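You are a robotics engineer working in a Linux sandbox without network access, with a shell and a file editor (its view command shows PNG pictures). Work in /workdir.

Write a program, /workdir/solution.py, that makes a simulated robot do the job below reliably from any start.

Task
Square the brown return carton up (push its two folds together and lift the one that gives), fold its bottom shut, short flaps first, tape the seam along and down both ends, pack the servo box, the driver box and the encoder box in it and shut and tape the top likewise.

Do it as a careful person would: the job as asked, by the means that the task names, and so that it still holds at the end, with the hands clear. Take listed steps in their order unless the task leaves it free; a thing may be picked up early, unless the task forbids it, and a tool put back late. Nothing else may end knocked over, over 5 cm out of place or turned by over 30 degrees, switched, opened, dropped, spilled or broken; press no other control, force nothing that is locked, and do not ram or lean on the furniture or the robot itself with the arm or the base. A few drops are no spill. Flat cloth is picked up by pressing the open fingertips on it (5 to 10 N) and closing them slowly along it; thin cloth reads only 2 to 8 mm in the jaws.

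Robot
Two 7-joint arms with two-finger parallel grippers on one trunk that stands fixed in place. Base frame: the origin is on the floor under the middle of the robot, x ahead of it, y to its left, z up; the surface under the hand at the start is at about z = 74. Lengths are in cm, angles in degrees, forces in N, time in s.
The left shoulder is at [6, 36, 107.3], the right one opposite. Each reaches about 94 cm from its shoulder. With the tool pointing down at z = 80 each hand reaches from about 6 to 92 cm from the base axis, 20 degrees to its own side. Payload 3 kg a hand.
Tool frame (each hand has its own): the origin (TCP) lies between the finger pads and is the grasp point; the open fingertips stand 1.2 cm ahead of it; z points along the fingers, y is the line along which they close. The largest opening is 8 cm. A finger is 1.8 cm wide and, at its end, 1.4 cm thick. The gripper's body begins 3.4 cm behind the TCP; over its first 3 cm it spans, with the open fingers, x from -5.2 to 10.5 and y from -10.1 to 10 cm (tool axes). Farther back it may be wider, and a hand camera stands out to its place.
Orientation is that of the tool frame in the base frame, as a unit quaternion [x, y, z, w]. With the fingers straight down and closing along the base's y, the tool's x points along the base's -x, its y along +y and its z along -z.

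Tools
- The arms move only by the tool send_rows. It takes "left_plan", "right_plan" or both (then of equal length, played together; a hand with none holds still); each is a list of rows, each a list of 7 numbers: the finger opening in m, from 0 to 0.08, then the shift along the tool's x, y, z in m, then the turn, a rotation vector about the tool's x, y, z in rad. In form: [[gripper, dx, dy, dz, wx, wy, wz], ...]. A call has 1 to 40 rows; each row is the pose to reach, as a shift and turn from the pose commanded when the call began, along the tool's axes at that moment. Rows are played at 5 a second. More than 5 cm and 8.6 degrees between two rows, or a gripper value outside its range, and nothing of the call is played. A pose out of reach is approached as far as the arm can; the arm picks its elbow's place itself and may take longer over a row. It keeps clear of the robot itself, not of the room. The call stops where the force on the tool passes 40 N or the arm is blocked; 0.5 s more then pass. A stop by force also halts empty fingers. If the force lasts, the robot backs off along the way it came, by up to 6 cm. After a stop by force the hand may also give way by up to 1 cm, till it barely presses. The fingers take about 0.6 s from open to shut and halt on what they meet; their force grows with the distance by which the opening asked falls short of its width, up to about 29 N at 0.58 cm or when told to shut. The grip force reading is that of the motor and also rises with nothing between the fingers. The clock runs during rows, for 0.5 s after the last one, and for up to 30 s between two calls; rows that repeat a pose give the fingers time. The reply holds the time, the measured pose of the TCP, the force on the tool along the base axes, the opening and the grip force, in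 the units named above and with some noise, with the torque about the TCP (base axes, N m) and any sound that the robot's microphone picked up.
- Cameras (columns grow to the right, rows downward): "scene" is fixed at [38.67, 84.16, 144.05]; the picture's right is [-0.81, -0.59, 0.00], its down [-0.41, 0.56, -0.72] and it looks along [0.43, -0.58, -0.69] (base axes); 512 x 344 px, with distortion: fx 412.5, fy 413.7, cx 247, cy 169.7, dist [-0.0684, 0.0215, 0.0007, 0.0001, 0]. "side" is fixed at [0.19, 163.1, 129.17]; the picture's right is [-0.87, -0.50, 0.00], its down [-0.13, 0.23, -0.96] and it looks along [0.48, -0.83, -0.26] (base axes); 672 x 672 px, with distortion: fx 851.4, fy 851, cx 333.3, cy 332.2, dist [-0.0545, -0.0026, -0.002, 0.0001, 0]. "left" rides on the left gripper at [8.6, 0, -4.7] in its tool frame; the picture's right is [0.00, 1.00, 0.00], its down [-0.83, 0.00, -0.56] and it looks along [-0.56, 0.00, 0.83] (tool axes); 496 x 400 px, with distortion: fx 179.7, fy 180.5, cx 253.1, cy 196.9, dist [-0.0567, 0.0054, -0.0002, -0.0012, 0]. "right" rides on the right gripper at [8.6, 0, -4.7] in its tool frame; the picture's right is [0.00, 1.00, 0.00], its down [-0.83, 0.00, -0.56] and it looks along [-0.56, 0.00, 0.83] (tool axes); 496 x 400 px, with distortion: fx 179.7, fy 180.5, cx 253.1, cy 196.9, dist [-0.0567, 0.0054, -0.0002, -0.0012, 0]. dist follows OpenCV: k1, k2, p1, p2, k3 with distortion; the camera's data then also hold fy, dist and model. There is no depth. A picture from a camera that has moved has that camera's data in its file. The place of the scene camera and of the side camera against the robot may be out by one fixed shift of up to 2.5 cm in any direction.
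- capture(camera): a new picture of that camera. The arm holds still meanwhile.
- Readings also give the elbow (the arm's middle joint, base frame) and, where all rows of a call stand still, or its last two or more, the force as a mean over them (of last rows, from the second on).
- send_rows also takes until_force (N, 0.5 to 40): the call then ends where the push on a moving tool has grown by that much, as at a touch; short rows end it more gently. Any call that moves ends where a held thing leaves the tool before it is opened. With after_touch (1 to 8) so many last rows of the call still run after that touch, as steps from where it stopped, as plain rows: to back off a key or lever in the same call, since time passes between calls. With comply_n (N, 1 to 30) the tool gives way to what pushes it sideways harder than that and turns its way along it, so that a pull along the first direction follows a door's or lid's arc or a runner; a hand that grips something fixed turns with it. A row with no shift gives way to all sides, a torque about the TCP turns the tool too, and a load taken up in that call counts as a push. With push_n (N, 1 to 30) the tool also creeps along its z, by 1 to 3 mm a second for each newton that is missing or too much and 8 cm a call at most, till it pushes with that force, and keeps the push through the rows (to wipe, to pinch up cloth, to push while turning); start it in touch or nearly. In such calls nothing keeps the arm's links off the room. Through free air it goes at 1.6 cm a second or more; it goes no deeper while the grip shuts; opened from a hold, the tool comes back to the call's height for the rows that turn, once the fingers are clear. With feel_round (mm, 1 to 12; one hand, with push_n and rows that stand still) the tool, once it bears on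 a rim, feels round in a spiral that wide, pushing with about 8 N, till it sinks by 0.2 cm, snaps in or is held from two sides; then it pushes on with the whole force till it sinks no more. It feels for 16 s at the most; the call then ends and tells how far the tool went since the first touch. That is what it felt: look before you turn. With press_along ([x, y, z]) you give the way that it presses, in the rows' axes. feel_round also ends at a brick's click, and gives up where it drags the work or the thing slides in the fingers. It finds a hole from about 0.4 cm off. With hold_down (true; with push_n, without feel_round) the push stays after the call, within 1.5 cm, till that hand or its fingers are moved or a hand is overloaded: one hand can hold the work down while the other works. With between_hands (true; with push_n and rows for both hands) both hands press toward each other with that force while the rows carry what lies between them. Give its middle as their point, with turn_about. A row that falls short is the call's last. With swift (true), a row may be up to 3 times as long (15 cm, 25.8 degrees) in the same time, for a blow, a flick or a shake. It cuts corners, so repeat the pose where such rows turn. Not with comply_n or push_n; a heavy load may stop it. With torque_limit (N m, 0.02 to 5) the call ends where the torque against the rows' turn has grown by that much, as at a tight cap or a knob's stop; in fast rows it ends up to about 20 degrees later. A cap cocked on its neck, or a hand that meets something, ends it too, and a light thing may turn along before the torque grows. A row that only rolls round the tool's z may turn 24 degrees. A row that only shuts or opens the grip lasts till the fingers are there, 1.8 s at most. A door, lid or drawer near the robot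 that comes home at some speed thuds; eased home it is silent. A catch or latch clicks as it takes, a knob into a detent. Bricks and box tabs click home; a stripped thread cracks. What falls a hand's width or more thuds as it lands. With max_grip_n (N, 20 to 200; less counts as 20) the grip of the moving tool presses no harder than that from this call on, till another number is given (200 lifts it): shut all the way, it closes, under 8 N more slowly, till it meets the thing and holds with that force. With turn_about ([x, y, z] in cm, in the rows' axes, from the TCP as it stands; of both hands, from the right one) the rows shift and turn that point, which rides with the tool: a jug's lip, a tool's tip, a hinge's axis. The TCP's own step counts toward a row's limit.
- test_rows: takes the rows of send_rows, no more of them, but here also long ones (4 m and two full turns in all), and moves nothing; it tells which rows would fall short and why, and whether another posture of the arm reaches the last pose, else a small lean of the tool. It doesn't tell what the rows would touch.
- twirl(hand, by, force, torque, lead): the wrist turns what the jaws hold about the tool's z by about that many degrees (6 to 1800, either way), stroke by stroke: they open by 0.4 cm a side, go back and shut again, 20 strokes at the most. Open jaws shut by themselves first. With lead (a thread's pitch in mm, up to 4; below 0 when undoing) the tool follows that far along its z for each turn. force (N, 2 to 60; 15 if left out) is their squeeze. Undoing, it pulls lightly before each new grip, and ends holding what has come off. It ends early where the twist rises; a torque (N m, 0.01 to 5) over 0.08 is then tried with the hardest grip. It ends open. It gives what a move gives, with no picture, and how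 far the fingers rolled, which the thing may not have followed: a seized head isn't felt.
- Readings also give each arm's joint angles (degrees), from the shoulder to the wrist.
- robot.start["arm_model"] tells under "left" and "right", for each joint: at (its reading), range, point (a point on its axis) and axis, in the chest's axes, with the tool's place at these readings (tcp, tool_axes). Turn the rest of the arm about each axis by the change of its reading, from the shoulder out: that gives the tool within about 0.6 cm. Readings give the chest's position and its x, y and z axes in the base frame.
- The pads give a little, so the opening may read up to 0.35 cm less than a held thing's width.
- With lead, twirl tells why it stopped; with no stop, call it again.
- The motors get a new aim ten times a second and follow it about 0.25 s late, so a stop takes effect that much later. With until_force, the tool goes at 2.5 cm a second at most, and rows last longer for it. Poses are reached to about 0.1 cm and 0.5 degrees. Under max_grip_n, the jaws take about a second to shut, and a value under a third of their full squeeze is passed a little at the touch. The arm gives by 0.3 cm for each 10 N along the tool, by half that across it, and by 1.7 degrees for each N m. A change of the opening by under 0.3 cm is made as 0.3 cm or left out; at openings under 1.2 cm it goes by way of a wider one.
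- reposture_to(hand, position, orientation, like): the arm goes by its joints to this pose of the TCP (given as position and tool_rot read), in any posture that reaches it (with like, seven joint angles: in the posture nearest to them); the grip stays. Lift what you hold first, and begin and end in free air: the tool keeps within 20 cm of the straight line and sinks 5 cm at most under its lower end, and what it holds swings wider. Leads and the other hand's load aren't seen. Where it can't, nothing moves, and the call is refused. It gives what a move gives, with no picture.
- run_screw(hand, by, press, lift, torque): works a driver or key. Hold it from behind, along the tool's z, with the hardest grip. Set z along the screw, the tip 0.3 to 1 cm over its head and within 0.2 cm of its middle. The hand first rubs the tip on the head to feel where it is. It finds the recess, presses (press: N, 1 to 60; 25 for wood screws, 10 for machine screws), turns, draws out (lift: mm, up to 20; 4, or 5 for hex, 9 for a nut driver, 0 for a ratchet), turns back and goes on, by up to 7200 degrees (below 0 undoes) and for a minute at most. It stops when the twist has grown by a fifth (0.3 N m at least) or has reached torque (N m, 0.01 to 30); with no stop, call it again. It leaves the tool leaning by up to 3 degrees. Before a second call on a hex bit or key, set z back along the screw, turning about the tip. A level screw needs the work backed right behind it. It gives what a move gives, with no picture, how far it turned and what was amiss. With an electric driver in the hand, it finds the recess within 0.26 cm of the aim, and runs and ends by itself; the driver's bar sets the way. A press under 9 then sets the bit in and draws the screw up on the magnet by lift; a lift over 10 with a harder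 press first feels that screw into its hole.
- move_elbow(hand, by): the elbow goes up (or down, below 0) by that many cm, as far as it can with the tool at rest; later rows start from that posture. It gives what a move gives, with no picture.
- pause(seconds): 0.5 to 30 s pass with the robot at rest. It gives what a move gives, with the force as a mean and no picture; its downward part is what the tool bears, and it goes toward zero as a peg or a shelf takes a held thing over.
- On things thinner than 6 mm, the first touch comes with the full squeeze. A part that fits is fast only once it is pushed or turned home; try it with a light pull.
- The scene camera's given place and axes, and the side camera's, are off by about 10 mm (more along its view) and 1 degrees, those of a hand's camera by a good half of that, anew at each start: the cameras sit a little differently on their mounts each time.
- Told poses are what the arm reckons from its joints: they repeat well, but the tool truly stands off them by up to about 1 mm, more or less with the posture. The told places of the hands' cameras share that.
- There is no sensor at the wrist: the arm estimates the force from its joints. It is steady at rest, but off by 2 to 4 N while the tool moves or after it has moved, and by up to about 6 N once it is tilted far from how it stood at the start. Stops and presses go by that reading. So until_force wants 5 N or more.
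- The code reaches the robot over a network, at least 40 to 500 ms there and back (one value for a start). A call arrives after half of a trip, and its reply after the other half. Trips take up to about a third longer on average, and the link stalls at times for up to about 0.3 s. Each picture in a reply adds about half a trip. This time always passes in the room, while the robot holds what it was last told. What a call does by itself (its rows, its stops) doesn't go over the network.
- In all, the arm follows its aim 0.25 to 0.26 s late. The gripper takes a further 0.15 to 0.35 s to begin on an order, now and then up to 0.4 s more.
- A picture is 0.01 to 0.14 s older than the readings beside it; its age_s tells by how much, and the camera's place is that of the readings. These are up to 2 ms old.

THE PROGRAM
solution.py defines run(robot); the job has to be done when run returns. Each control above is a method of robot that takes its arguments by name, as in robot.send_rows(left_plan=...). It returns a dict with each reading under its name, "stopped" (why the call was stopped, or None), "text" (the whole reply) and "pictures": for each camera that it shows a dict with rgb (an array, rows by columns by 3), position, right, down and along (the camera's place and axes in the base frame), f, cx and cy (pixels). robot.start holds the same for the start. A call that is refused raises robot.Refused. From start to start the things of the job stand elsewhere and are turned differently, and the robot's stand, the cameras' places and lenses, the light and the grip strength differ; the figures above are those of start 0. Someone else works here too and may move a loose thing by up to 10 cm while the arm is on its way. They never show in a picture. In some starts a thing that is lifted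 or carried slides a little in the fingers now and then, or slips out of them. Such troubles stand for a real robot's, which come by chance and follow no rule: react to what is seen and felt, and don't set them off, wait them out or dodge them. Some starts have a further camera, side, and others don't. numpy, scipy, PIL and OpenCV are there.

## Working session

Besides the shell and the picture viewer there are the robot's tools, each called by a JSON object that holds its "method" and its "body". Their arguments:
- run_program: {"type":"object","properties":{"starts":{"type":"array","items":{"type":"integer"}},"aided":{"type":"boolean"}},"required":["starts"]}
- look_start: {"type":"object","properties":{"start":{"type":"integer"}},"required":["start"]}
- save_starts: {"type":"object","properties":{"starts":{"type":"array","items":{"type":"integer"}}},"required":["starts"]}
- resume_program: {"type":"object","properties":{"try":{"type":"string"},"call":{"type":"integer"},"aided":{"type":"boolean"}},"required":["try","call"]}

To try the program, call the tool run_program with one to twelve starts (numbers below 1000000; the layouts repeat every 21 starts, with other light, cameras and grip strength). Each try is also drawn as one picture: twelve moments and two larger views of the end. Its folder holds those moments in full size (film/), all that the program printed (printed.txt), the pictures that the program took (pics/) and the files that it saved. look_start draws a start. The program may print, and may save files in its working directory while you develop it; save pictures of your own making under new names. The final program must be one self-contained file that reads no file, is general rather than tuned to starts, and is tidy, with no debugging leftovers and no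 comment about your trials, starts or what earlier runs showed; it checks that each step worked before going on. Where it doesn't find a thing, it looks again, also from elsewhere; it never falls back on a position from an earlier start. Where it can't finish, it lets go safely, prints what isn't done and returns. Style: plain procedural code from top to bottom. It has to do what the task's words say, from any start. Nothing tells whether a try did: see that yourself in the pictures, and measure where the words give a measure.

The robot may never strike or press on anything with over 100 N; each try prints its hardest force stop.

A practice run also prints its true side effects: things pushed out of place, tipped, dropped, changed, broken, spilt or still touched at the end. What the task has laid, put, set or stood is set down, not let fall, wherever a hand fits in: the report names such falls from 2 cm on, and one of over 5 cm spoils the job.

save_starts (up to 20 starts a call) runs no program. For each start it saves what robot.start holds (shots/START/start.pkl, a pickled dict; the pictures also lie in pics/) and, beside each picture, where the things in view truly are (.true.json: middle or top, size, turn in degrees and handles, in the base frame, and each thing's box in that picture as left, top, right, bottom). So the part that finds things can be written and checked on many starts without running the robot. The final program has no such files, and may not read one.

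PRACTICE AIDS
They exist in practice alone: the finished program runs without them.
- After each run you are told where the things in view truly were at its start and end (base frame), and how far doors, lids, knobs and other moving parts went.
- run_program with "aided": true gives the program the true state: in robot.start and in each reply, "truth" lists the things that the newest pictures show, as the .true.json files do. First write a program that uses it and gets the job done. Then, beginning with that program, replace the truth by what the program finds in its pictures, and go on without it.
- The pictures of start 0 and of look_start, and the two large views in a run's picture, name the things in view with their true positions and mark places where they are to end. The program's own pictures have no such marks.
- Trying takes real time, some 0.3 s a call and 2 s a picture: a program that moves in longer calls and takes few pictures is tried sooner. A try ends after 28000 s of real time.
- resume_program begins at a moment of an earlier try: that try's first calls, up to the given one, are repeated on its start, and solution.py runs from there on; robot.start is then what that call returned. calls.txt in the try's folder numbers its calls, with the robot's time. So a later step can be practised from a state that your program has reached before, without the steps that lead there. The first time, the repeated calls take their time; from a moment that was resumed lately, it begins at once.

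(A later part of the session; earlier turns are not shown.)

```bash
cd /workdir; sed -n 441,900p src/c_job.py
```

```text
        roll_over(tube, at_height(tube.centre, TABLE + 10), at_height(now.site + 2.63 * X, TABLE + 11.6), (-45, 45))
    check_state('bottom')


def lay_on_wall():
    carton = find_carton()
    if carton.state == 'bottom':
        expect('half shut')
        roll_over(carton, at_height(carton.centre - 2.6 * carton.across, TABLE + 11.6), at_height(now.site, TABLE + 10),
                  (-45, 45))
    check_state('half shut')


def packing_place():
    """Here the right hand reaches into the carton's middle, and the left hand to its far flap."""
    return now.site - 0.8 * X - 3 * Y


def stand_upright():
    carton = find_carton()
    if carton.state == 'half shut':
        expect('top', UNFOLDED, packing_place())
        roll_over(carton, at_height(carton.centre - 1.6 * carton.across, TABLE + 10.9),
                  at_height(packing_place() + 3.5 * X, TABLE + 6.9), (-78, 12), lean=14, opening=2.5, lift=3.5)
    check_state('top')


# ------------------------------------------------------------------ the flaps

def on_flap(hinge, out, fold, lean, radius, camera_side, faces=(-FINGER_WIDTH / 2, FINGER_WIDTH / 2), board=BOARD):
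    """The pose in which a finger bears from the side out on a flap that is folded in by that angle.

    faces tells how far the finger's outer and inner face lie inward of the tool's axis.
    """
    up_flap, off_flap = Z * cos(fold) - out * sin(fold), out * cos(fold) + Z * sin(fold)
    up_finger, inward = Z * cos(lean) + out * sin(lean), Z * sin(lean) - out * cos(lean)
    outer, inner = faces
    if fold < -lean:
        tips = FLAP * up_flap - (FLAP - radius) * up_finger - inner * inward
    elif fold < 90 - lean:
        tips = radius * up_flap - inner * inward
    else:
        tips = (radius - inner + outer) * up_flap - outer * inward
    return tips_at(hinge + board * off_flap + tips, leaning(out, lean, camera_side))


def arc(start, end):
    return np.linspace(start, end, int(abs(end - start) / 6) + 2)


def fold_short_flaps(carton, most):
    """Bends both short flaps in past square, each with the inner finger of an open hand."""
    flaps = hinges(carton, carton.state, short=True)
    start = min(*carton.folds[:2], 10) - 8

    def hands(fold, gap=0.0):
        return [shifted(on_flap(hinge, out, fold, np.interp(fold, [120, 170], [20, 3]),
                                np.interp(fold, [-30, 0], [5.2, 4.4]), -carton.across,
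                                faces=(4.0, 4.0 + FINGER_THICKNESS)), gap * out) for hinge, out in flaps]

    now.opening.update(left=8.0, right=8.0)
    travel_both(hands(start, 1.5))
    move_both(*[hands(fold) for fold in arc(start, most)], step=1)
    if carton.state == 'bottom':
        take(now.robot.pause(seconds=8))    # the creases set
    move_both(*[hands(fold) for fold in arc(most, 50)], step=1.5)
    move_both(both_shifted(hands(50), 8 * Z))


def on_long_flap(hand, carton, end, fold, gap=0.0):
    hinge, out = hinges(carton, end, short=False)[HANDS.index(hand)]
    lean = np.interp(fold, [-45, 20, 80], [-8, 5, 22]) if hand == 'left' else np.interp(fold, [0, 60], [42, 52])
    radius = 5.0 if hand == 'left' else np.interp(fold, [20, 55], [5.2, 5.9])
    return shifted(on_flap(hinge, out, fold, lean, radius, out), gap * out)


def fold_long_flaps_together(carton):
    def hands(fold, gap=0.0):
        return [on_long_flap(hand, carton, 'bottom', fold, gap) for hand in HANDS]

    now.opening.update(left=8.0, right=8.0)
    travel_both(hands(0, 1.8))
    move_both(*[hands(fold) for fold in arc(0, 45)], step=0.8)
    move_both(*[hands(fold) for fold in arc(45, 92)], step=0.8)
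    move_both(*[hands(fold) for fold in arc(92, 30)], step=1.5)
    move_both(both_shifted(hands(30), 6 * Z))


def fold_long_flaps_in_turn(carton):
    """The left hand holds both short flaps down while the right folds the near flap; then the far one."""
    far, near = np.minimum(carton.folds[2:], 10) - 8
    hold = tips_at(at_height(carton.centre + 4.6 * carton.across, RIM['top'] - 0.6), tool_axes(-Z, carton.across))
    now.opening.update(left=8.0, right=8.0)
    travel_both([shifted(hold, 7.6 * Z), on_long_flap('right', carton, 'top', near, 1.5)], RIM['top'] + 12)
    move('left', hold, step=0.8)
    move('right', *[on_long_flap('right', carton, 'top', fold) for fold in arc(near, 92)], step=1)
    move('left', shifted(hold, 3.6 * Z), step=1.5)
    travel('left', on_long_flap('left', carton, 'top', far, 1.5), RIM['top'] + 9)
    move('left', *[on_long_flap('left', carton, 'top', fold) for fold in arc(far, 92)], step=1)
    move_both(*[[on_long_flap(hand, carton, 'top', fold) for hand in HANDS] for fold in arc(92, 25)], step=1.5)
    move_both(both_shifted([now.pose[hand] for hand in HANDS], 6 * Z))


def shut_end(short_most, short_rest, short_least, fold_long_flaps):
    """Folds the short flaps in, so far that they rest low enough for the long ones to pass, and then those."""
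    carton = find_carton()
    if max(carton.folds[2:]) < 18:
        expect_folds((short_rest, short_rest, *carton.folds[2:]))
        fold_short_flaps(carton, short_most)
        carton = find_carton()
        if min(carton.folds[:2]) < short_least:
            raise Trouble('the short flaps did not stay in')
    expect_folds(FOLDED)
    fold_long_flaps(carton)
    if min(find_carton().folds[2:]) < 18:
        raise Trouble('the long flaps did not stay in')


def inside_flap(hand, carton, short, spread):
    """The pose in which that hand's fingers bear from inside on its flap when it is spread by that angle."""
    hinge, out = hinges(carton, 'top', short)[HANDS.index(hand)]
    lean, radius = (18, 5.3) if short else (22, 5.9) if hand == 'left' else (30, 5.2)
    return on_flap(hinge + (0 if short else 4.5 * SIDE[hand]) * carton.along, -out, spread,
                   -np.interp(spread, [20, 110], [lean, 0]), np.interp(spread, [30, 100], [radius, 4.4]), out, board=0.0)


def brace_wall(hand, carton, short):
    """Hooks the fingers over the wall under that hand's flap and draws the carton back; tells where it is then."""
    def inside(carton):
        hinge, out = hinges(carton, 'top', short)[HANDS.index(hand)]
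        return tips_at(hinge + (0 if short else 2.5 * SIDE[hand]) * carton.along - 1.3 * Z - out, leaning(out, 8, out))

    out = hinges(carton, 'top', short)[HANDS.index(hand)][1]
    home = thing_at(carton.centre + max((packing_place() - carton.centre) @ out - 1, 0.5) * out, 90.0)
    travel(hand, shifted(inside(carton), -out), RIM['top'] + 11)
    move(hand, inside(home), step=0.6, turn=3)
    return home


def spread_flaps(carton, short, most):
    """Bends two opposite flaps outward against each other; where one is open already, that hand braces the carton."""
    def sweep(start, end, step):
        follow(step, **{hand: [drawn_in(hand, inside_flap(hand, carton, short, spread), 1.028)
                               for spread in arc(start, end)] for hand in hands})

    pair = slice(0, 2) if short else slice(2, 4)
    hands = [hand for hand, fold in zip(HANDS, carton.folds[pair]) if fold > -35]
    if hands:
        folds = np.array(carton.folds)
        folds[pair] = SPREAD[pair]
        expect_folds(folds)
        rest_both()
        if len(hands) == 1:
            carton = brace_wall(HANDS[hands == ['left']], carton, short)
            expect('top', folds, carton.centre, carton.yaw)
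        for hand in hands:
            travel(hand, inside_flap(hand, carton, short, -12), RIM['top'] + 11)
        sweep(-12, most, 1)
        sweep(most, most - 80, 1.5)
    carton = find_carton()
    if max(carton.folds[pair]) > -35:
        raise Trouble('the top flaps did not stay open')
    return carton


def open_top():
    """Bends the top flaps outward, so that a hand gets down to the rim."""
    spread_flaps(spread_flaps(find_carton(), True, 138), False, 108)


# ------------------------------------------------------------------ taping

TAPE_YAW = 170.0
TAPE_PLACES = [-14.1, -11.9, *range(-9, 10, 2), 11.9, 14.1]    # from the seam's middle, and on down the end walls


def gun_waiting(lift=0.0):
    """Here the gun is low over the table, and both it and the right arm are clear of the carton's way."""
    return shifted(gun_grip(thing_at([86.3, -19.2], 22.0)), (6.6 + lift) * Z)


def wait_with_gun(*via):
    """Takes the gun through those poses to where it waits, with the elbow turned away from the left arm."""
    move('right', *via, step=2.5, turn=5)
    place_elbow('right', outward=24.0)
    move('right', gun_waiting(), step=2.5, turn=5)


def end_hold(carton, height, along, twist=0.0):
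    """The left hand's open fingers on both long flaps, that far along the seam from its middle."""
    wrist_side = heading(carton.yaw + twist)
    return tips_at(at_height(carton.centre + along * carton.along, height), leaning(wrist_side, 30, wrist_side))


def side_hold(carton, height, aside):
    """The left hand's fingers that far beside the seam."""
    return tips_at(at_height(carton.centre + aside * carton.across - 1.5 * carton.along, height),
                   leaning(carton.across, 40, carton.across))


def press_on(hold, push):
    """Brings the left hand down to that pose, and on from there until it presses with that force."""
    free = force('left')[2]
    move('left', hold, step=0.6)
    for _ in range(7):
        if force('left')[2] - free > push:
            return now.pose['left'][0][2] - hold[0][2]
        move('left', shifted(now.pose['left'], -0.15 * Z))
    raise Trouble('the flaps were not felt')


def press_flaps(carton, height, push, along=7.0):
    """Presses on both long flaps; tells the height of the fingertips at which that gives the force."""
    now.opening['left'] = 8.0
    travel('left', end_hold(carton, height + 5.5, along), height + 9)
    return height + press_on(end_hold(carton, height, along), push)


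def lift_off():
    move('left', shifted(now.pose['left'], 6 * Z), step=1.2)


def slide_carton(centre, yaw, off, askew):
    """Presses on the long flaps and slides the carton until it is no farther off and askew from that place.

    It turns best about the end that is not held, and it lags behind the hand, the more while the flaps are loose.
    Pulled along by one end, it would tip over.
    """
    def hold(way):
        axis = heading(way[3])
        return end_hold(thing_at(way[:3] + LENGTH / 2 * axis, way[3]), height, along, way[4])

    for _ in range(5):
        carton = find_carton()
        turn = yaw - carton.yaw
        if np.linalg.norm(carton.centre - centre) < off and abs(turn) < askew:
            return carton
        expect(carton.state, carton.folds, centre, yaw)
        lag = np.sign(turn) * (2 if carton.state in now.taped else 9)
        start = np.r_[carton.centre - LENGTH / 2 * carton.along, carton.yaw, 0]
        end = np.r_[centre - LENGTH / 2 * heading(yaw), yaw, lag]
        middle = start + (end - start) * ([0.6, 0.6, 0, 0, 0] if turn > 0 else [0.4, 0.4, 0, 1, 1])
        pulled = (end - start)[:3] @ heading(middle[3]) > 1
        along = LENGTH / 2 - 0.46 * (RIM[carton.state] - TABLE) if pulled else 7.5
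        height = press_flaps(carton, RIM[carton.state] + 0.4, 13, along)
        move('left', *[hold(way) for a, b in ((start, middle), (middle, end))
                       for way in np.linspace(a, b, 4 + int(math.dist(a[:3], b[:3]) / 2 + abs(b - a)[3] / 4))[1:]])
        lift_off()
    raise Trouble('the carton would not slide to its place')


def run_tape(carton):
    """Rolls the tape up the far wall, along the seam and down the near wall, and tears it off.

    Where it passes places that are still bare, it must be heard to unroll.
    """
    top, wall = RIM[carton.state] + BOARD / 2, LENGTH / 2 + BOARD + 1.1
    bare = now.bare[carton.state]
    at = np.array([-wall - 3.0, 5.0, 20.0, 0.0])    # along the seam, over the top, slope, beside the seam

    def pose(x, z, slope, aside):
        yaw = np.interp(x, [-9, 9], [min(carton.yaw, 164), max(carton.yaw, 176)])
        return roller_at(at_height(carton.centre + x * carton.along + aside * carton.across, top + z),
                         heading(yaw), slope)

    def roll(*goals, step=0.7):
        poses = []
        for goal in goals:
            goal = np.r_[goal, at[len(goal):]]
            count = int(max(math.dist(at[:2], goal[:2]) / step, abs(goal[2] - at[2]) / 5)) + 1
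            poses += [pose(*point) for point in np.linspace(at, goal, count + 1)[1:]]
            at[:] = goal
        move('right', *poses)

    def lay(points, inward):
        """Presses along the points; where no tape is heard to unroll, again, deeper or to one side."""
        lengths = [np.sign(x) * (LENGTH / 2 + BOARD - z) if inward[0] else x for x, z, _ in points]
        points = np.array([(*point, at[3]) for point in points])
        inward, aside = np.array([*inward, 0, 0]), np.array([0, 0, 0, 1])
        for i in range(len(points) - 1):
            due = {place for place in bare if lengths[i] < place < lengths[i + 1]}
            for change in (0, 0.4 * inward, 0.4 * inward + 1.2 * aside, 0.4 * inward - 1.2 * aside):
                start, end = points[i:i + 2] + change
                if not np.allclose(at, start):
                    roll(at - (1.2 if i or np.any(change) else 0) * inward, start - 1.2 * inward, step=1.2)
                now.heard.clear()
                roll(start, end)
                if 'rip' in now.heard or not due:
                    break
            else:
                roll(at - 2.5 * inward)
                raise Trouble('the tape did not unroll')
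            points += change
            bare.difference_update(due)
            if inward[1]:
                now.taped.add(carton.state)

    press_flaps(carton, top + 0.2, 12)
    move('right', gun_waiting(9), pose(*at), step=3, turn=6)
    roll((-wall - 2.0, 0.0, 8), (-wall - 1.2, -6.3, 8), step=1.5)
    lay([(-wall + 1.6, z, 8) for z in (-6.3, -2.7, -0.6)], (1, 0))
    roll((-wall + 0.5, -0.3, 8), (-wall + 0.4, 1.0, 8), (-wall + 0.7, 2.1, 7), (-9.5, 2.1, 7))
    lay([(x, 0.85, 7) for x in (-9.5, -6.5, -3.5)], (0, -1))
    hold = side_hold(carton, top, 5.7)
    move('left', shifted(now.pose['left'], 3 * Z + carton.along), step=1.5)
    move('left', shifted(now.pose['left'], 3 * Z + 10 * carton.across), shifted(hold, 4 * Z + 2 * carton.across),
         shifted(hold, 1.2 * Z))
    move('left', hold, step=0.3)
    lay([(x, at[1], slope) for x, slope in ((-3.5, 7), (1.0, 10), (5.5, 10), (10.0, 10))], (0, -1))
    roll((11.3, 1.8, 15), (wall + 0.9, 1.2, 58), (wall + 0.9, -1.3, 84), step=1)
    move('left', side_hold(carton, top + 1.2, 5.7), side_hold(carton, top + 1.2, 0.5), step=1.2)
    press_on(side_hold(carton, top - 0.1, 0.5), 8)
    lay([(wall - 0.65, z, slope) for z, slope in ((-1.3, 84), (-4.0, 88), (-7.0, 88))], (-1, 0))
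    roll((wall + 2, -6.5, 88), (wall + 2, 0.0, 70), (wall + 1, 5.0, 50), step=1.5)
    lift_off()
    rest('left')
    roll((4.0, 6.0, 25), (-wall - 3.0, 6.0, 20), step=3)
    wait_with_gun(gun_waiting(9))


def bare_places(carton):
    """Those of the tape's places at which the seam has the same hue as the board beside it.

    The top is judged from both ends, since glare can wash the tape out from one.
    """
    def contrast(hand, place):
        point = at_height(carton.centre + np.clip(place, -wall, wall) * carton.along, top - max(abs(place) - wall, 0))
        on, beside = (colours_at(views[hand], point + np.outer(np.r_[offsets, -offsets], carton.across)).mean(axis=0)
                      for offsets in (np.linspace(0.4, 1.4, 6), np.linspace(4.0, 5.5, 6)))
        return abs(on - beside)[1:].sum()

    def taped(place):
        if abs(place) < wall:
            return any(contrast(hand, place) > 0.25 for hand in HANDS)
        return contrast('left' if place > 0 else 'right', place) > 0.09

    top, wall = RIM[carton.state] + BOARD, LENGTH / 2 + BOARD
    travel_both([looking(at_height(carton.centre + 25 * SIDE[hand] * carton.along - 11 * carton.across, top + 16),
                         at_height(carton.centre + 8 * SIDE[hand] * carton.along, top)) for hand in HANDS])
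    views = {hand: photo(hand) for hand in HANDS}
    rest_both()
    return {place for place in TAPE_PLACES if not taped(place)}


def tape_seam(end, gun_place):
    """Slides the carton to where the gun reaches both ends, tapes it, slides it back and lays the gun at that place."""
    bench = np.array([max(now.site[0], 66.0), -2.0, 0.0])
    back = np.array([now.site[0], max(SITE_Y, gun_place.centre[1] + 22), 0.0])
    now.bare.setdefault(end, set(TAPE_PLACES))
    for _ in range(4):
        if end in now.taped or 'right' not in now.held and find_carton().yaw > 110:
            slide_carton(back, 88.0, 3.5, 20.0)
            rest('left')
        if end in now.taped:
            if 'right' in now.held:
                move('right', shifted(gun_grip(gun_park()), 5 * Z), step=2.5)
            lay_gun(gun_place)
            now.bare[end] = bare_places(now.carton)
            if not now.bare[end]:
                return
        take_gun()
        wait_with_gun((at_height(now.pose['right'][0], gun_waiting()[0][2]), now.pose['right'][1]))
        carton = slide_carton(bench, TAPE_YAW, 2.5, 9.0)
        expect_folds(carton.folds)
        run_tape(carton)
    raise Trouble('the tape does not cover the seam and both ends')


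# ------------------------------------------------------------------ the job

def back_off():
    """Brings both hands up and out of the way after a trouble; a box that is still held goes back to its place."""
    now.broken_off = True
    if now.carton and now.carton.views:
        expect_folds(now.carton.folds)
    for hand in HANDS:
        now.pose[hand] = measured(hand)
        if hand in now.held and set_jaws(hand, 0.0, max_grip=200 if now.held[hand].name == GUN else 20) < 1:
            name = now.held.pop(hand).name
            now.fallen.add(name)
            now.seen[name] = thing_at(now.pose[hand][0], 0.0)
    for hand in HANDS:
        if hand not in now.held:
            rest(hand)
    for hand, held in list(now.held.items()):
        if held.name != GUN:
            put_down(hand, held.pose, 18.0)
            rest(hand)
        elif now.pose[hand][1][2, 2] > -0.85:    # the gun is raised for taping
            wait_with_gun(shifted(now.pose[hand], 12 * Z), gun_waiting(20))


def steps():
    return [
        ('finding the table and the things', find_table),
        *[('moving the %s aside' % name, partial(move_aside, name)) for name in BOXES],
        ('laying the tape gun ready', park_gun),
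        ('squaring the carton up', square_up),
        ('standing it bottom up', stand_bottom_up),
        ('folding its bottom shut', partial(shut_end, 170, 92, 78, fold_long_flaps_together)),
        ('taping its bottom', lambda: tape_seam('bottom', gun_park())),
        ('laying it on its wall', lay_on_wall),
        ('standing it upright', stand_upright),
        ('opening its top', open_top),
        *[('packing the ' + name, partial(pack, name)) for name in BOXES],
        ('folding its top shut', partial(shut_end, 140, 58, 48, fold_long_flaps_in_turn)),
        ('taping its top', lambda: tape_seam('top', now.gun_home)),
    ]


def let_go():
    """Lays the gun down, if it is still held, and takes the empty hands out of the way."""
    if 'right' in now.held and now.held['right'].name == GUN:
        put_down('right', gun_waiting(-6.6) if now.carton else gun_grip(gun_park()), 6.6)
    for hand in HANDS:
        if hand not in now.held:
            rest(hand)


def attempt(name, step):
    """Runs a step, and after a trouble backs off and runs it again; tells whether it got done."""
    for tries in range(5):
        try:
            if tries:
                back_off()
            step()
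            return True
        except (Trouble, now.robot.Refused) as trouble:
            print('While %s: %s' % (name, trouble))
    return False


def begin(robot):
    vars(now).update(robot=robot, readings=dict(robot.start), heard=[], held={}, seen={}, fallen=set(), edge=None, site=None,
                     carton=None, broken_off=False, taped=set(), bare={}, packed={}, gun_home=None)
    now.pose = {hand: measured(hand) for hand in HANDS}
    now.opening = {hand: 8.0 for hand in HANDS}
    now.mount = {hand: np.zeros(6) for hand in HANDS}


def run(robot):
    begin(robot)
    job = steps()
    while job and attempt(*job[0]):
        job.pop(0)
    if job:
        attempt('backing off', back_off)
    attempt('letting go', let_go)
    print('Not done: ' + '; '.join(name for name, _ in job) if job else 'The carton is packed and taped.')
```

```bash
cd /workdir; cp -r src dev/src_ctx12a; dev/go 0 99 - 5; cat dev/drv.py; cat dev/aid.py | head -120; cat dev/sm
```

```text
def run(robot):
    begin(robot)
    if STATE:
        import base64; DEV.n, keep = pickle.loads(base64.b64decode(STATE)); vars(now).update(keep)
    job = steps()
    def logged(i):
        def step():
            try: job[i][1]()
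            except (Trouble, robot.Refused) as e:
                log('TROUBLE', i, DEV.n, e); DEV.tries = getattr(DEV, 'tries', 0) + 1
                if DEV.tries >= TRIES: raise RuntimeError(str(e))
                raise Trouble('%d %s' % (DEV.n, str(e)[:70]))
        return step
    try:
        for i in range(FROM, min(TO + 1, len(job))):
            DEV.tries = 0
            if not attempt(str(i), logged(i)): break
            mark(i + 1, job[i][0])
        else: print('DONE')
    except Exception as e:
        import traceback; log(traceback.format_exc()); print('END', i, repr(e)[:150])

# ================= dev harness =================
import sys, pickle, os
np.set_printoptions(precision=2, suppress=True, linewidth=170)
DEV = SimpleNamespace(n=0, truth={}, quiet=False, log=open('log.txt', 'w', buffering=1), k=0, seen={})
def log(*a): print(*a, file=DEV.log)
def T(name):
    return DEV.truth.get(name) or DEV.truth.get('brown return carton ' + name)
def cstate():
    out = []
    for t in now.readings.get('truth') or []:
        n = t['name']
        if n == 'brown return carton': out.insert(0, 'C%s_y%.0f_t%s' % (','.join('%.1f' % v for v in t['centre']), t['yaw'], t.get('tilt')))
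        elif n.startswith('brown') and 'now' in t and abs(t['now']) > 1.5 and 'back wall' not in n and 'right wall' not in n:
            out.append('%s=%.0f' % (''.join(w[0] for w in n.split()[3:5]), t['now']))
    moved = []
    for t in now.readings.get('truth') or []:
        n = t['name']
        if n == 'red tape gun' and now.readings['right_opening'] < 2.4 and t.get('handles'):
            p, R = measured('right'); c = R.T @ (np.array(t['centre']) - p); hd = R.T @ (np.array(t['handles'][0]) - p)
            u = unit(c - hd - [0, 1.8, 0]); moved.append('sw%.1f,%.1f' % (math.degrees(math.atan2(u[2], -u[0])), c @ u - 4.3))
        elif not n.startswith('brown'):
            v = (tuple(t['centre']), t['yaw'], t.get('tilt'))
            if DEV.seen.setdefault(n, v) != v: moved.append('[%s_%s_y%.0f_t%s]' % (n[:5], ','.join('%.1f' % x for x in v[0]), v[1], v[2])); DEV.seen[n] = v
    return ' '.join(out[:1] + sorted(out[1:]) + moved)
_take = take
def take(reply):
    h0 = len(now.heard); _take(reply); DEV.n += 1
    for t in reply.get('truth') or []: DEV.truth[t['name']] = t
    f = sys._getframe(1); names = []
    while f and f.f_code.co_name != 'run':
        if f.f_code.co_name not in ('follow', 'move', 'move_both', 'travel', 'travel_both', 'take', 'photo', '_photo', 'set_jaws'): names.append('%s:%d' % (f.f_code.co_name, f.f_lineno))
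        f = f.f_back
    r = now.readings
    if 'left_position' in reply and not DEV.quiet:
        f1 = lambda v: ','.join('%.1f' % x for x in v)
        fm = lambda v: ','.join('%.0f' % x for x in v)
        arms = ''
        for h in HANDS:
            v = np.r_[r[h + '_position'], np.array(r[h + '_force']) / 20, r[h + '_opening']]
            if np.abs(v - DEV.seen.get(h, 0)).max() > 0.15 or ''.join(names).startswith(('place_elbow', 'wait_with')): arms += '%s%s F%s%s ' % (h[0].upper(), f1(r[h + '_position']), fm(r[h + '_force']), (' o%.2f' % v[6] if v[6] < 7.8 else '') + (' q%s' % fm(r[h + '_joint angles'][:3]) if abs(r[h + '_joint angles'][2]) > 20 or 'wait_with' in ''.join(names) else '')); DEV.seen[h] = v
        cs = cstate().split(' '); new = [w for w in cs if w not in DEV.seen.get('cs', [])]; DEV.seen['cs'] = cs
        log('%d %s %s| %s %s %s' % (DEV.n, names[0] if names else '', arms, ' '.join(new), ' '.join(now.heard[h0:]), reply['stopped'] or ''))
        extra = [l for l in reply['text'].splitlines() if l.strip() and not l.startswith(('left_', 'right_', 'time', 'chest', 'heard', 'left joints', 'right joints', 'taken', 'stops so far')) and l != reply['stopped']]
        if extra and not reply['stopped']: log('   >>', ' / '.join(extra)[:260])
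        for h in HANDS:
            q = r[h + '_joint angles']
            if abs(q[4]) > 160 or q[5] < -29 or q[6] > 115 or q[6] < -205 or q[3] < 32 or abs(q[1]) > 95 or abs(q[0]) > 160 or abs(q[2]) > 160: log('   limit?', h, q)
    return reply
_photo, _find, _fit_carton = photo, find, fit_carton
def photo(hand):
    r = take(now.robot.capture(camera=hand)); pic = r['pictures'][hand]; f = sys._getframe(1); tag = 'x'
    while f:
        n = f.f_code.co_name
        if n == 'survey': tag = 'survey'; break
        if n == 'find' and 'name' in f.f_locals: tag = f.f_locals['name'].split()[0]; break
        if n == 'carton_views': tag = f.f_locals['carton'].state.split()[0]; break
        if n == 'pick_up': tag = 'pre'; break
        if n == 'bare_places': tag = 'seam'; break
        if n == 'look_inside': tag = 'inside'; break
        f = f.f_back
    DEV.k += 1
    pickle.dump(dict(pic=pic, tag=tag, cam=hand, truth=dict(DEV.truth), fresh=[t['name'] for t in r.get('truth') or []], pose={h: measured(h) for h in HANDS}, call=DEV.n, edge=now.edge, mount=dict(now.mount)), open('look_%03d_%s_%s.pkl' % (DEV.k, tag, hand), 'wb'))
    return picture(hand, pic)
def find(name):
    x = _find(name); t = T({GUN: 'red tape gun', FLAT: 'brown return carton'}.get(name, name)); err = ''
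    if t: err = 'err %s %.1f' % ((x.centre - t['centre'] - 7 * (name == FLAT) * heading(t['yaw']))[:2], wrapped(x.yaw - t['yaw'], 180 if name in BOXES else 360))
    log('   found', name, x.centre[:2], '%.0f s%.2f' % (x.yaw, x.score), err)
    return x
def true_carton(state):
    t = T('brown return carton'); yaw = 90 + wrapped(t['yaw'] - 90, 180)
    if yaw < 30: yaw += 180
    c = np.array(t['centre']); ac = np.cross(heading(yaw), Z)
    if state == 'bottom': c = c + 7.18 * ac
    if state == 'top': c = c - 7.18 * ac
    if T('left wall'): c = c - heading(t['yaw']) * 7 * sin(T('left wall')['now'] - 90)
    return thing_at(c, yaw)
_best_fit = best_fit
def best_fit(views, *a, **k):
    r = _best_fit(views, *a, **k); f = sys._getframe(1)
    if f.f_code.co_name == 'still_there': log('   pre', f.f_locals['name'], 's%.2f' % r[0])
    if f.f_code.co_name == 'look_inside':
        t = T(f.f_locals['other']); log('   found inside', f.f_locals['other'], r[1].round(1), 's%.2f' % r[0], t and 'err %s %.1f' % (r[1][:2] - t['centre'][:2], wrapped(r[1][2] - t['yaw'], 180)))
    return r
def fit_carton(views, expected, reach):
    state, folds = expected.state, expected.folds
    x = _fit_carton(views, expected, reach); err = ''
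    pickle.dump(dict(state=state, expected=(expected.centre, expected.yaw), folds=folds, reach=reach, looks=(DEV.k - 1, DEV.k)), open('fit_%03d.pkl' % DEV.k, 'wb'))
    if T('brown return carton'):
        t = true_carton(state); err = 'err %s %.1f' % ((x.centre - t.centre)[:2], x.yaw - t.yaw)
        if state in RIM: err += ' true %s' % [round((T('%s %s flap' % (n, state)) or {'now': 999})['now']) for n in ('left', 'right', *(('back', 'front') if state == 'bottom' else ('front', 'back')))]
    log('   carton', state, x.centre[:2], '%.0f sh%.0f s%.2f' % (x.yaw, x.shear, x.score), x.folds.round().astype(int), err)
    return x
_bare_places = bare_places
def bare_places(carton):
    global photo
    views, ph = {}, photo
    def keep(hand): views[hand] = ph(hand); return views[hand]
    photo = keep
    try: r = _bare_places(carton)
    finally: photo = ph
    top, wall = RIM[carton.state] + BOARD, LENGTH / 2 + BOARD
    def contrast(hand, place):
        point = at_height(carton.centre + np.clip(place, -wall, wall) * carton.along, top - max(abs(place) - wall, 0))
        on, beside = (colours_at(views[hand], point + np.outer(np.r_[o, -o], carton.across)).mean(axis=0) for o in (np.linspace(0.4, 1.4, 6), np.linspace(4.0, 5.5, 6)))
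        return np.nan_to_num(abs(on - beside)[1:].sum())
    log('   tape', ' '.join('%.0f' % (100 * (max(contrast(h, p) for h in HANDS) if abs(p) < wall else contrast('left' if p > 0 else 'right', p))) for p in TAPE_PLACES))
    return r
_begin = begin
def begin(robot):
    _begin(robot)
    for h in HANDS:
        o = robot.start[h + '_opening']; now.opening[h] = 8.0 if o > 7.8 else o
    for t in robot.start.get('truth') or []: DEV.truth[t['name']] = t
_set_jaws = set_jaws
def set_jaws(hand, opening, max_grip=200):
    r = _set_jaws(hand, opening, max_grip)
    if opening == 0: log('   grip', hand, now.readings[hand + '_grasp_force'])
    return r
def mark(i, s):
#!/usr/bin/env python3
"""sm RUNPREFIX: short summary of the logs"""
import sys, glob, re
for d in sorted(glob.glob('/workdir/runs/%s*' % sys.argv[1])):
    try: L = open(d + '/log.txt').read().splitlines()
    except OSError: continue
    last = [l for l in L if l.startswith('####')]; out = []
    step = 0; low = {}
    for i, l in enumerate(L):
        if l.startswith('####'): step = int(l.split()[1])
        if l.startswith('TROUBLE'): out.append('  T@%d call %s: %s' % (step, [x for x in L[:i] if x[:1].isdigit()][-1].split()[0], l[8:110]))
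        if l.startswith('Traceback'): out.append('  CRASH ' + ' | '.join(L[i:][-5:])[:300])
        m = re.match(r'\s+(found inside|found|carton|pre) ([a-z]+).* s(-?\d\.\d+)', l)
        if m:
            k = ('in' if 'inside' in l else 'p' if 'pre ' in l else '') + m.group(2)[:3]; low[k] = min(low.get(k, 1), float(m.group(3)))
            e = re.search(r'err \[\s*(\S+)\s+(\S+?)\s*\] (\S+)', l)
            if e and (max(abs(float(e.group(1))), abs(float(e.group(2)))) > 0.6 or abs(float(e.group(3))) > 3.5): out.append('  E@%d' % step + l[:130])
        if re.match(r'\s+tape ', l):
            v = list(map(int, l.split()[1:])); low['wall'] = min(low.get('wall', 1), min(v[:2] + v[-2:]) / 100); low['seam'] = min(low.get('seam', 1), min(v[2:-2]) / 100)
        if re.search(r'thud|crack|crunch|tear', l): out.append('  S@%d ' % step + l[:20] + ' ' + l[-60:])
    print(d.split('/')[-1], last[-1].split()[1] + ' ' + last[-1].split()[-1] if last else '-', ' '.join('%s%.0f' % (k, 100 * v) for k, v in low.items() if v < dict(wall=.2, seam=.4, bot=.53, top=.53, ope=.53, hal=.53).get(k, .68)), 'slide %s' % max([abs(float(x)) for x in re.findall(r'sw[-\d.]+,(\S+)', ' '.join(L))] or [0]), 'slides', sum('slide_carton' in l for l in L), 'grip', max([float(l.split()[-1]) for l in L if l.startswith('   grip')] or [0]))
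    for o in out[:10]: print(o)
```

{"method": "run_program", "body": {"starts": [168,169,170,171,172,173,174,175,176,177,178,179], "aided": true}}

```text
start 168: the program ran to its end; ended at 1219 s after 438 calls; force stops 0; side effects: none; picture: runs/093_start168/film.png
truly, at the start (base frame, cm): brown return carton middle [72.8, 29.1, 74.2], turned -94.0 degrees; servo box middle [73.5, 58.7, 76.1], turned 101.0 degrees; brown return carton inside top [68.8, 29.3, 81.3], turned -94.0 degrees; driver box middle [85.3, 44.9, 75.5], turned 25.0 degrees; encoder box middle [79.0, -17.7, 75.7], turned -143.0 degrees; brown return carton left bottom flap middle [65.3, 32.6, 74.8], turned to 0.0 degrees (shut 90.0, open 0.0); brown return carton front bottom flap middle [64.7, 29.6, 74.2], turned to 0.0 degrees (shut 90.0, open 0.0); brown return carton right bottom flap middle [63.8, 12.7, 74.4], turned to -0.0 degrees (shut 90.0, open 0.0); brown return carton back bottom flap middle [63.7, 15.7, 75.1], turned to 0.0 degrees (shut 90.0, open 0.0); brown return carton left wall middle [73.0, 32.1, 74.8], turned to 2.0 degrees (shut 90.0, open 0.0); brown return carton back wall middle [71.8, 15.1, 75.1], turned to 178.0 degrees (shut 90.0, open 0.0); brown return carton back top flap middle [79.9, 14.5, 75.1], turned to 0.0 degrees (shut 90.0, open 0.0); red tape gun middle [84.8, -1.1, 76.9], turned -6.0 degrees; brown return carton left top flap middle [80.7, 31.5, 74.8], turned to 0.0 degrees (shut 90.0, open 0.0); brown return carton front top flap middle [80.9, 28.5, 74.2], turned to 0.0 degrees (shut 90.0, open 0.0)
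truly, at the end (base frame, cm): brown return carton middle [75.5, 20.9, 78.7], turned -92.0 degrees; servo box middle [68.6, 27.5, 76.8], turned -1.0 degrees; brown return carton inside top [68.3, 21.1, 74.8], turned -92.0 degrees; driver box middle [68.7, 14.3, 76.2], turned -1.0 degrees; encoder box middle [68.7, 20.7, 76.1], turned -1.0 degrees; brown return carton left top flap middle [68.6, 27.5, 82.9], turned to 90.0 degrees (shut 90.0, open 0.0); brown return carton left wall middle [68.6, 31.1, 78.7], turned to 88.3 degrees (shut 90.0, open 0.0); brown return carton back top flap middle [64.7, 20.8, 83.3], turned to 90.3 degrees (shut 90.0, open 0.0); brown return carton front top flap middle [71.9, 21.0, 83.3], turned to 90.3 degrees (shut 90.0, open 0.0); brown return carton back wall middle [61.1, 20.9, 78.7], turned to 91.7 degrees (shut 90.0, open 0.0); brown return carton left bottom flap middle [68.6, 27.5, 74.5], turned to 89.7 degrees (shut 90.0, open 0.0); brown return carton right top flap middle [68.0, 14.3, 82.9], turned to 90.0 degrees (shut 90.0, open 0.0); brown return carton back bottom flap middle [64.7, 20.8, 74.2], turned to 90.0 degrees (shut 90.0, open 0.0); brown return carton front bottom flap middle [71.9, 21.0, 74.2], turned to 90.0 degrees (shut 90.0, open 0.0)
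truly, parts that move: brown return carton left bottom flap turns from 90 (shut) to 0 (open) degrees: 0 at the start, 0 to 162.6 on the way, 89.7 at the end; brown return carton front bottom flap turns from 90 (shut) to 0 (open) degrees: 0 at the start, 0 to 90.6 on the way, 90 at the end; brown return carton right bottom flap turns from 90 (shut) to 0 (open) degrees: -0 at the start, -0 to 153 on the way, 89.7 at the end; brown return carton back bottom flap turns from 90 (shut) to 0 (open) degrees: 0 at the start, 0 to 90.5 on the way, 90 at the end; brown return carton left wall turns from 90 (shut) to 0 (open) degrees: 2 at the start, 2 to 135 on the way, 88.3 at the end; brown return carton back wall turns from 90 (shut) to 0 (open) degrees: 178 at the start, 45 to 178 on the way, 91.7 at the end; brown return carton back top flap turns from 90 (shut) to 0 (open) degrees: 0 at the start, -104.2 to 90.3 on the way, 90.3 at the end; brown return carton left top flap turns from 90 (shut) to 0 (open) degrees: 0 at the start, -138.6 to 122.9 on the way, 90 at the end
DONE

start 169: the program ran to its end; ended at 1274 s after 543 calls; force stops 0; side effects: none; picture: runs/093_start169/film.png
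truly, at the start (base frame, cm): servo box middle [86.6, 49.8, 76.1], turned -163.0 degrees; brown return carton inside top [66.8, 27.7, 81.3], turned -63.0 degrees; driver box middle [71.4, 61.9, 75.5], turned -98.0 degrees; encoder box middle [79.6, -26.5, 75.7], turned -167.0 degrees; brown return carton back bottom flap middle [69.5, 13.3, 75.1], turned to 0.0 degrees (shut 90.0, open 0.0); brown return carton left bottom flap middle [62.1, 28.7, 74.8], turned to 0.0 degrees (shut 90.0, open 0.0); brown return carton right bottom flap middle [71.2, 10.8, 74.4], turned to -0.0 degrees (shut 90.0, open 0.0); brown return carton front bottom flap middle [63.1, 25.8, 74.2], turned to 0.0 degrees (shut 90.0, open 0.0); brown return carton left wall middle [69.0, 32.2, 74.8], turned to 2.0 degrees (shut 90.0, open 0.0); brown return carton back wall middle [76.7, 17.0, 75.1], turned to 178.0 degrees (shut 90.0, open 0.0); red tape gun middle [78.5, -5.7, 76.9], turned -2.0 degrees; brown return carton right wall middle [78.1, 14.3, 74.4], turned to 2.0 degrees (shut 90.0, open 0.0)
truly, at the end (base frame, cm): brown return carton middle [75.3, 18.0, 78.7], turned -93.0 degrees; servo box middle [69.0, 24.4, 76.8], turned -5.0 degrees; brown return carton inside top [68.1, 18.3, 74.8], turned -93.0 degrees; driver box middle [68.4, 11.8, 76.2], turned 176.0 degrees; encoder box middle [68.3, 17.3, 76.2], turned -2.0 degrees; brown return carton left top flap middle [68.6, 24.6, 82.9], turned to 90.0 degrees (shut 90.0, open 0.0); brown return carton left wall middle [68.6, 28.2, 78.7], turned to 87.2 degrees (shut 90.0, open 0.0); brown return carton back top flap middle [64.5, 17.8, 83.3], turned to 90.3 degrees (shut 90.0, open 0.0); brown return carton front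 top flap middle [71.7, 18.2, 83.3], turned to 90.3 degrees (shut 90.0, open 0.0); brown return carton back wall middle [60.9, 18.0, 78.7], turned to 92.8 degrees (shut 90.0, open 0.0); brown return carton left bottom flap middle [68.6, 24.6, 74.5], turned to 89.7 degrees (shut 90.0, open 0.0); red tape gun middle [78.9, -5.7, 76.9], turned -3.0 degrees; brown return carton right top flap middle [67.6, 11.4, 82.9], turned to 90.0 degrees (shut 90.0, open 0.0); brown return carton back bottom flap middle [64.5, 17.8, 74.2], turned to 90.0 degrees (shut 90.0, open 0.0); brown return carton right wall middle [67.6, 7.8, 78.7], turned to 87.2 degrees (shut 90.0, open 0.0); brown return carton front bottom flap middle [71.7, 18.2, 74.2], turned to 90.0 degrees (shut 90.0, open 0.0)
truly, parts that move: brown return carton back bottom flap turns from 90 (shut) to 0 (open) degrees: 0 at the start, 0 to 90.5 on the way, 90 at the end; brown return carton left bottom flap turns from 90 (shut) to 0 (open) degrees: 0 at the start, 0 to 157.3 on the way, 89.7 at the end; brown return carton right bottom flap turns from 90 (shut) to 0 (open) degrees: -0 at the start, -0 to 160.3 on the way, 89.7 at the end; brown return carton front bottom flap turns from 90 (shut) to 0 (open) degrees: 0 at the start, 0 to 90.5 on the way, 90 at the end; brown return carton left wall turns from 90 (shut) to 0 (open) degrees: 2 at the start, 2 to 135 on the way, 87.2 at the end; brown return carton back wall turns from 90 (shut) to 0 (open) degrees: 178 at the start, 45 to 178 on the way, 92.8 at the end; brown return carton right wall turns from 90 (shut) to 0 (open) degrees: 2 at the start, 2 to 135 on the way, 87.2 at the end; brown return carton left top flap turns from 90 (shut) to 0 (open) degrees: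 0 at the start, -131.8 to 122.8 on the way, 90 at the end
While 1: 27 the servo box has been moved
While 1: 54 stopped in row 5 (left hand): the held thing left the tool; the comman
While 1: the servo box slipped out of the fingers
While 12: 332 stopped in row 4 (left hand): the held thing left the tool; the comman
While 12: the servo box slipped out of the fingers
DONE

start 170: the program ran to its end; ended at 1066 s after 435 calls; force stops 0; side effects: none; picture: runs/093_start170/film.png
truly, at the start (base frame, cm): brown return carton middle [74.2, 39.1, 74.2], turned -84.0 degrees; servo box middle [74.1, 72.5, 76.1], turned 40.0 degrees; brown return carton inside top [70.3, 38.7, 81.3], turned -84.0 degrees; driver box middle [78.6, 60.9, 75.5], turned -18.0 degrees; encoder box middle [62.2, -16.1, 75.7], turned 139.0 degrees; brown return carton left bottom flap middle [66.2, 41.3, 74.8], turned to 0.0 degrees (shut 90.0, open 0.0); brown return carton front bottom flap middle [66.1, 38.2, 74.2], turned to 0.0 degrees (shut 90.0, open 0.0); red tape gun middle [75.2, 2.4, 76.9], turned 2.0 degrees; brown return carton right bottom flap middle [68.3, 21.4, 74.4], turned to -0.0 degrees (shut 90.0, open 0.0); brown return carton left wall middle [73.9, 42.1, 74.8], turned to 2.0 degrees (shut 90.0, open 0.0); brown return carton back bottom flap middle [67.6, 24.3, 75.1], turned to 0.0 degrees (shut 90.0, open 0.0); brown return carton back wall middle [75.7, 25.2, 75.1], turned to 178.0 degrees (shut 90.0, open 0.0); brown return carton left top flap middle [81.6, 42.9, 74.8], turned to 0.0 degrees (shut 90.0, open 0.0)
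truly, at the end (base frame, cm): brown return carton middle [70.4, 24.5, 78.7], turned -92.0 degrees; servo box middle [64.0, 30.9, 76.8], turned 0.0 degrees; brown return carton inside top [63.3, 24.7, 74.8], turned -92.0 degrees; driver box middle [63.8, 19.1, 76.2], turned 179.0 degrees; encoder box middle [63.7, 24.0, 76.1], turned -1.0 degrees; brown return carton left top flap middle [63.5, 31.2, 82.9], turned to 90.0 degrees (shut 90.0, open 0.0); brown return carton left wall middle [63.6, 34.8, 78.7], turned to 88.8 degrees (shut 90.0, open 0.0); brown return carton back top flap middle [59.6, 24.6, 83.3], turned to 90.3 degrees (shut 90.0, open 0.0); brown return carton front top flap middle [66.9, 24.6, 83.3], turned to 90.3 degrees (shut 90.0, open 0.0); brown return carton back wall middle [56.1, 24.7, 78.7], turned to 91.2 degrees (shut 90.0, open 0.0); brown return carton left bottom flap middle [63.5, 31.2, 74.5], turned to 89.7 degrees (shut 90.0, open 0.0); brown return carton right top flap middle [63.0, 18.0, 82.9], turned to 90.0 degrees (shut 90.0, open 0.0); brown return carton back bottom flap middle [59.6, 24.6, 74.2], turned to 90.0 degrees (shut 90.0, open 0.0); brown return carton front bottom flap middle [66.9, 24.6, 74.2], turned to 90.0 degrees (shut 90.0, open 0.0); brown return carton right wall middle [62.9, 14.4, 78.7], turned to 88.8 degrees (shut 90.0, open 0.0); brown return carton right bottom flap middle [63.0, 18.0, 74.5], turned to 89.7 degrees (shut 90.0, open 0.0)
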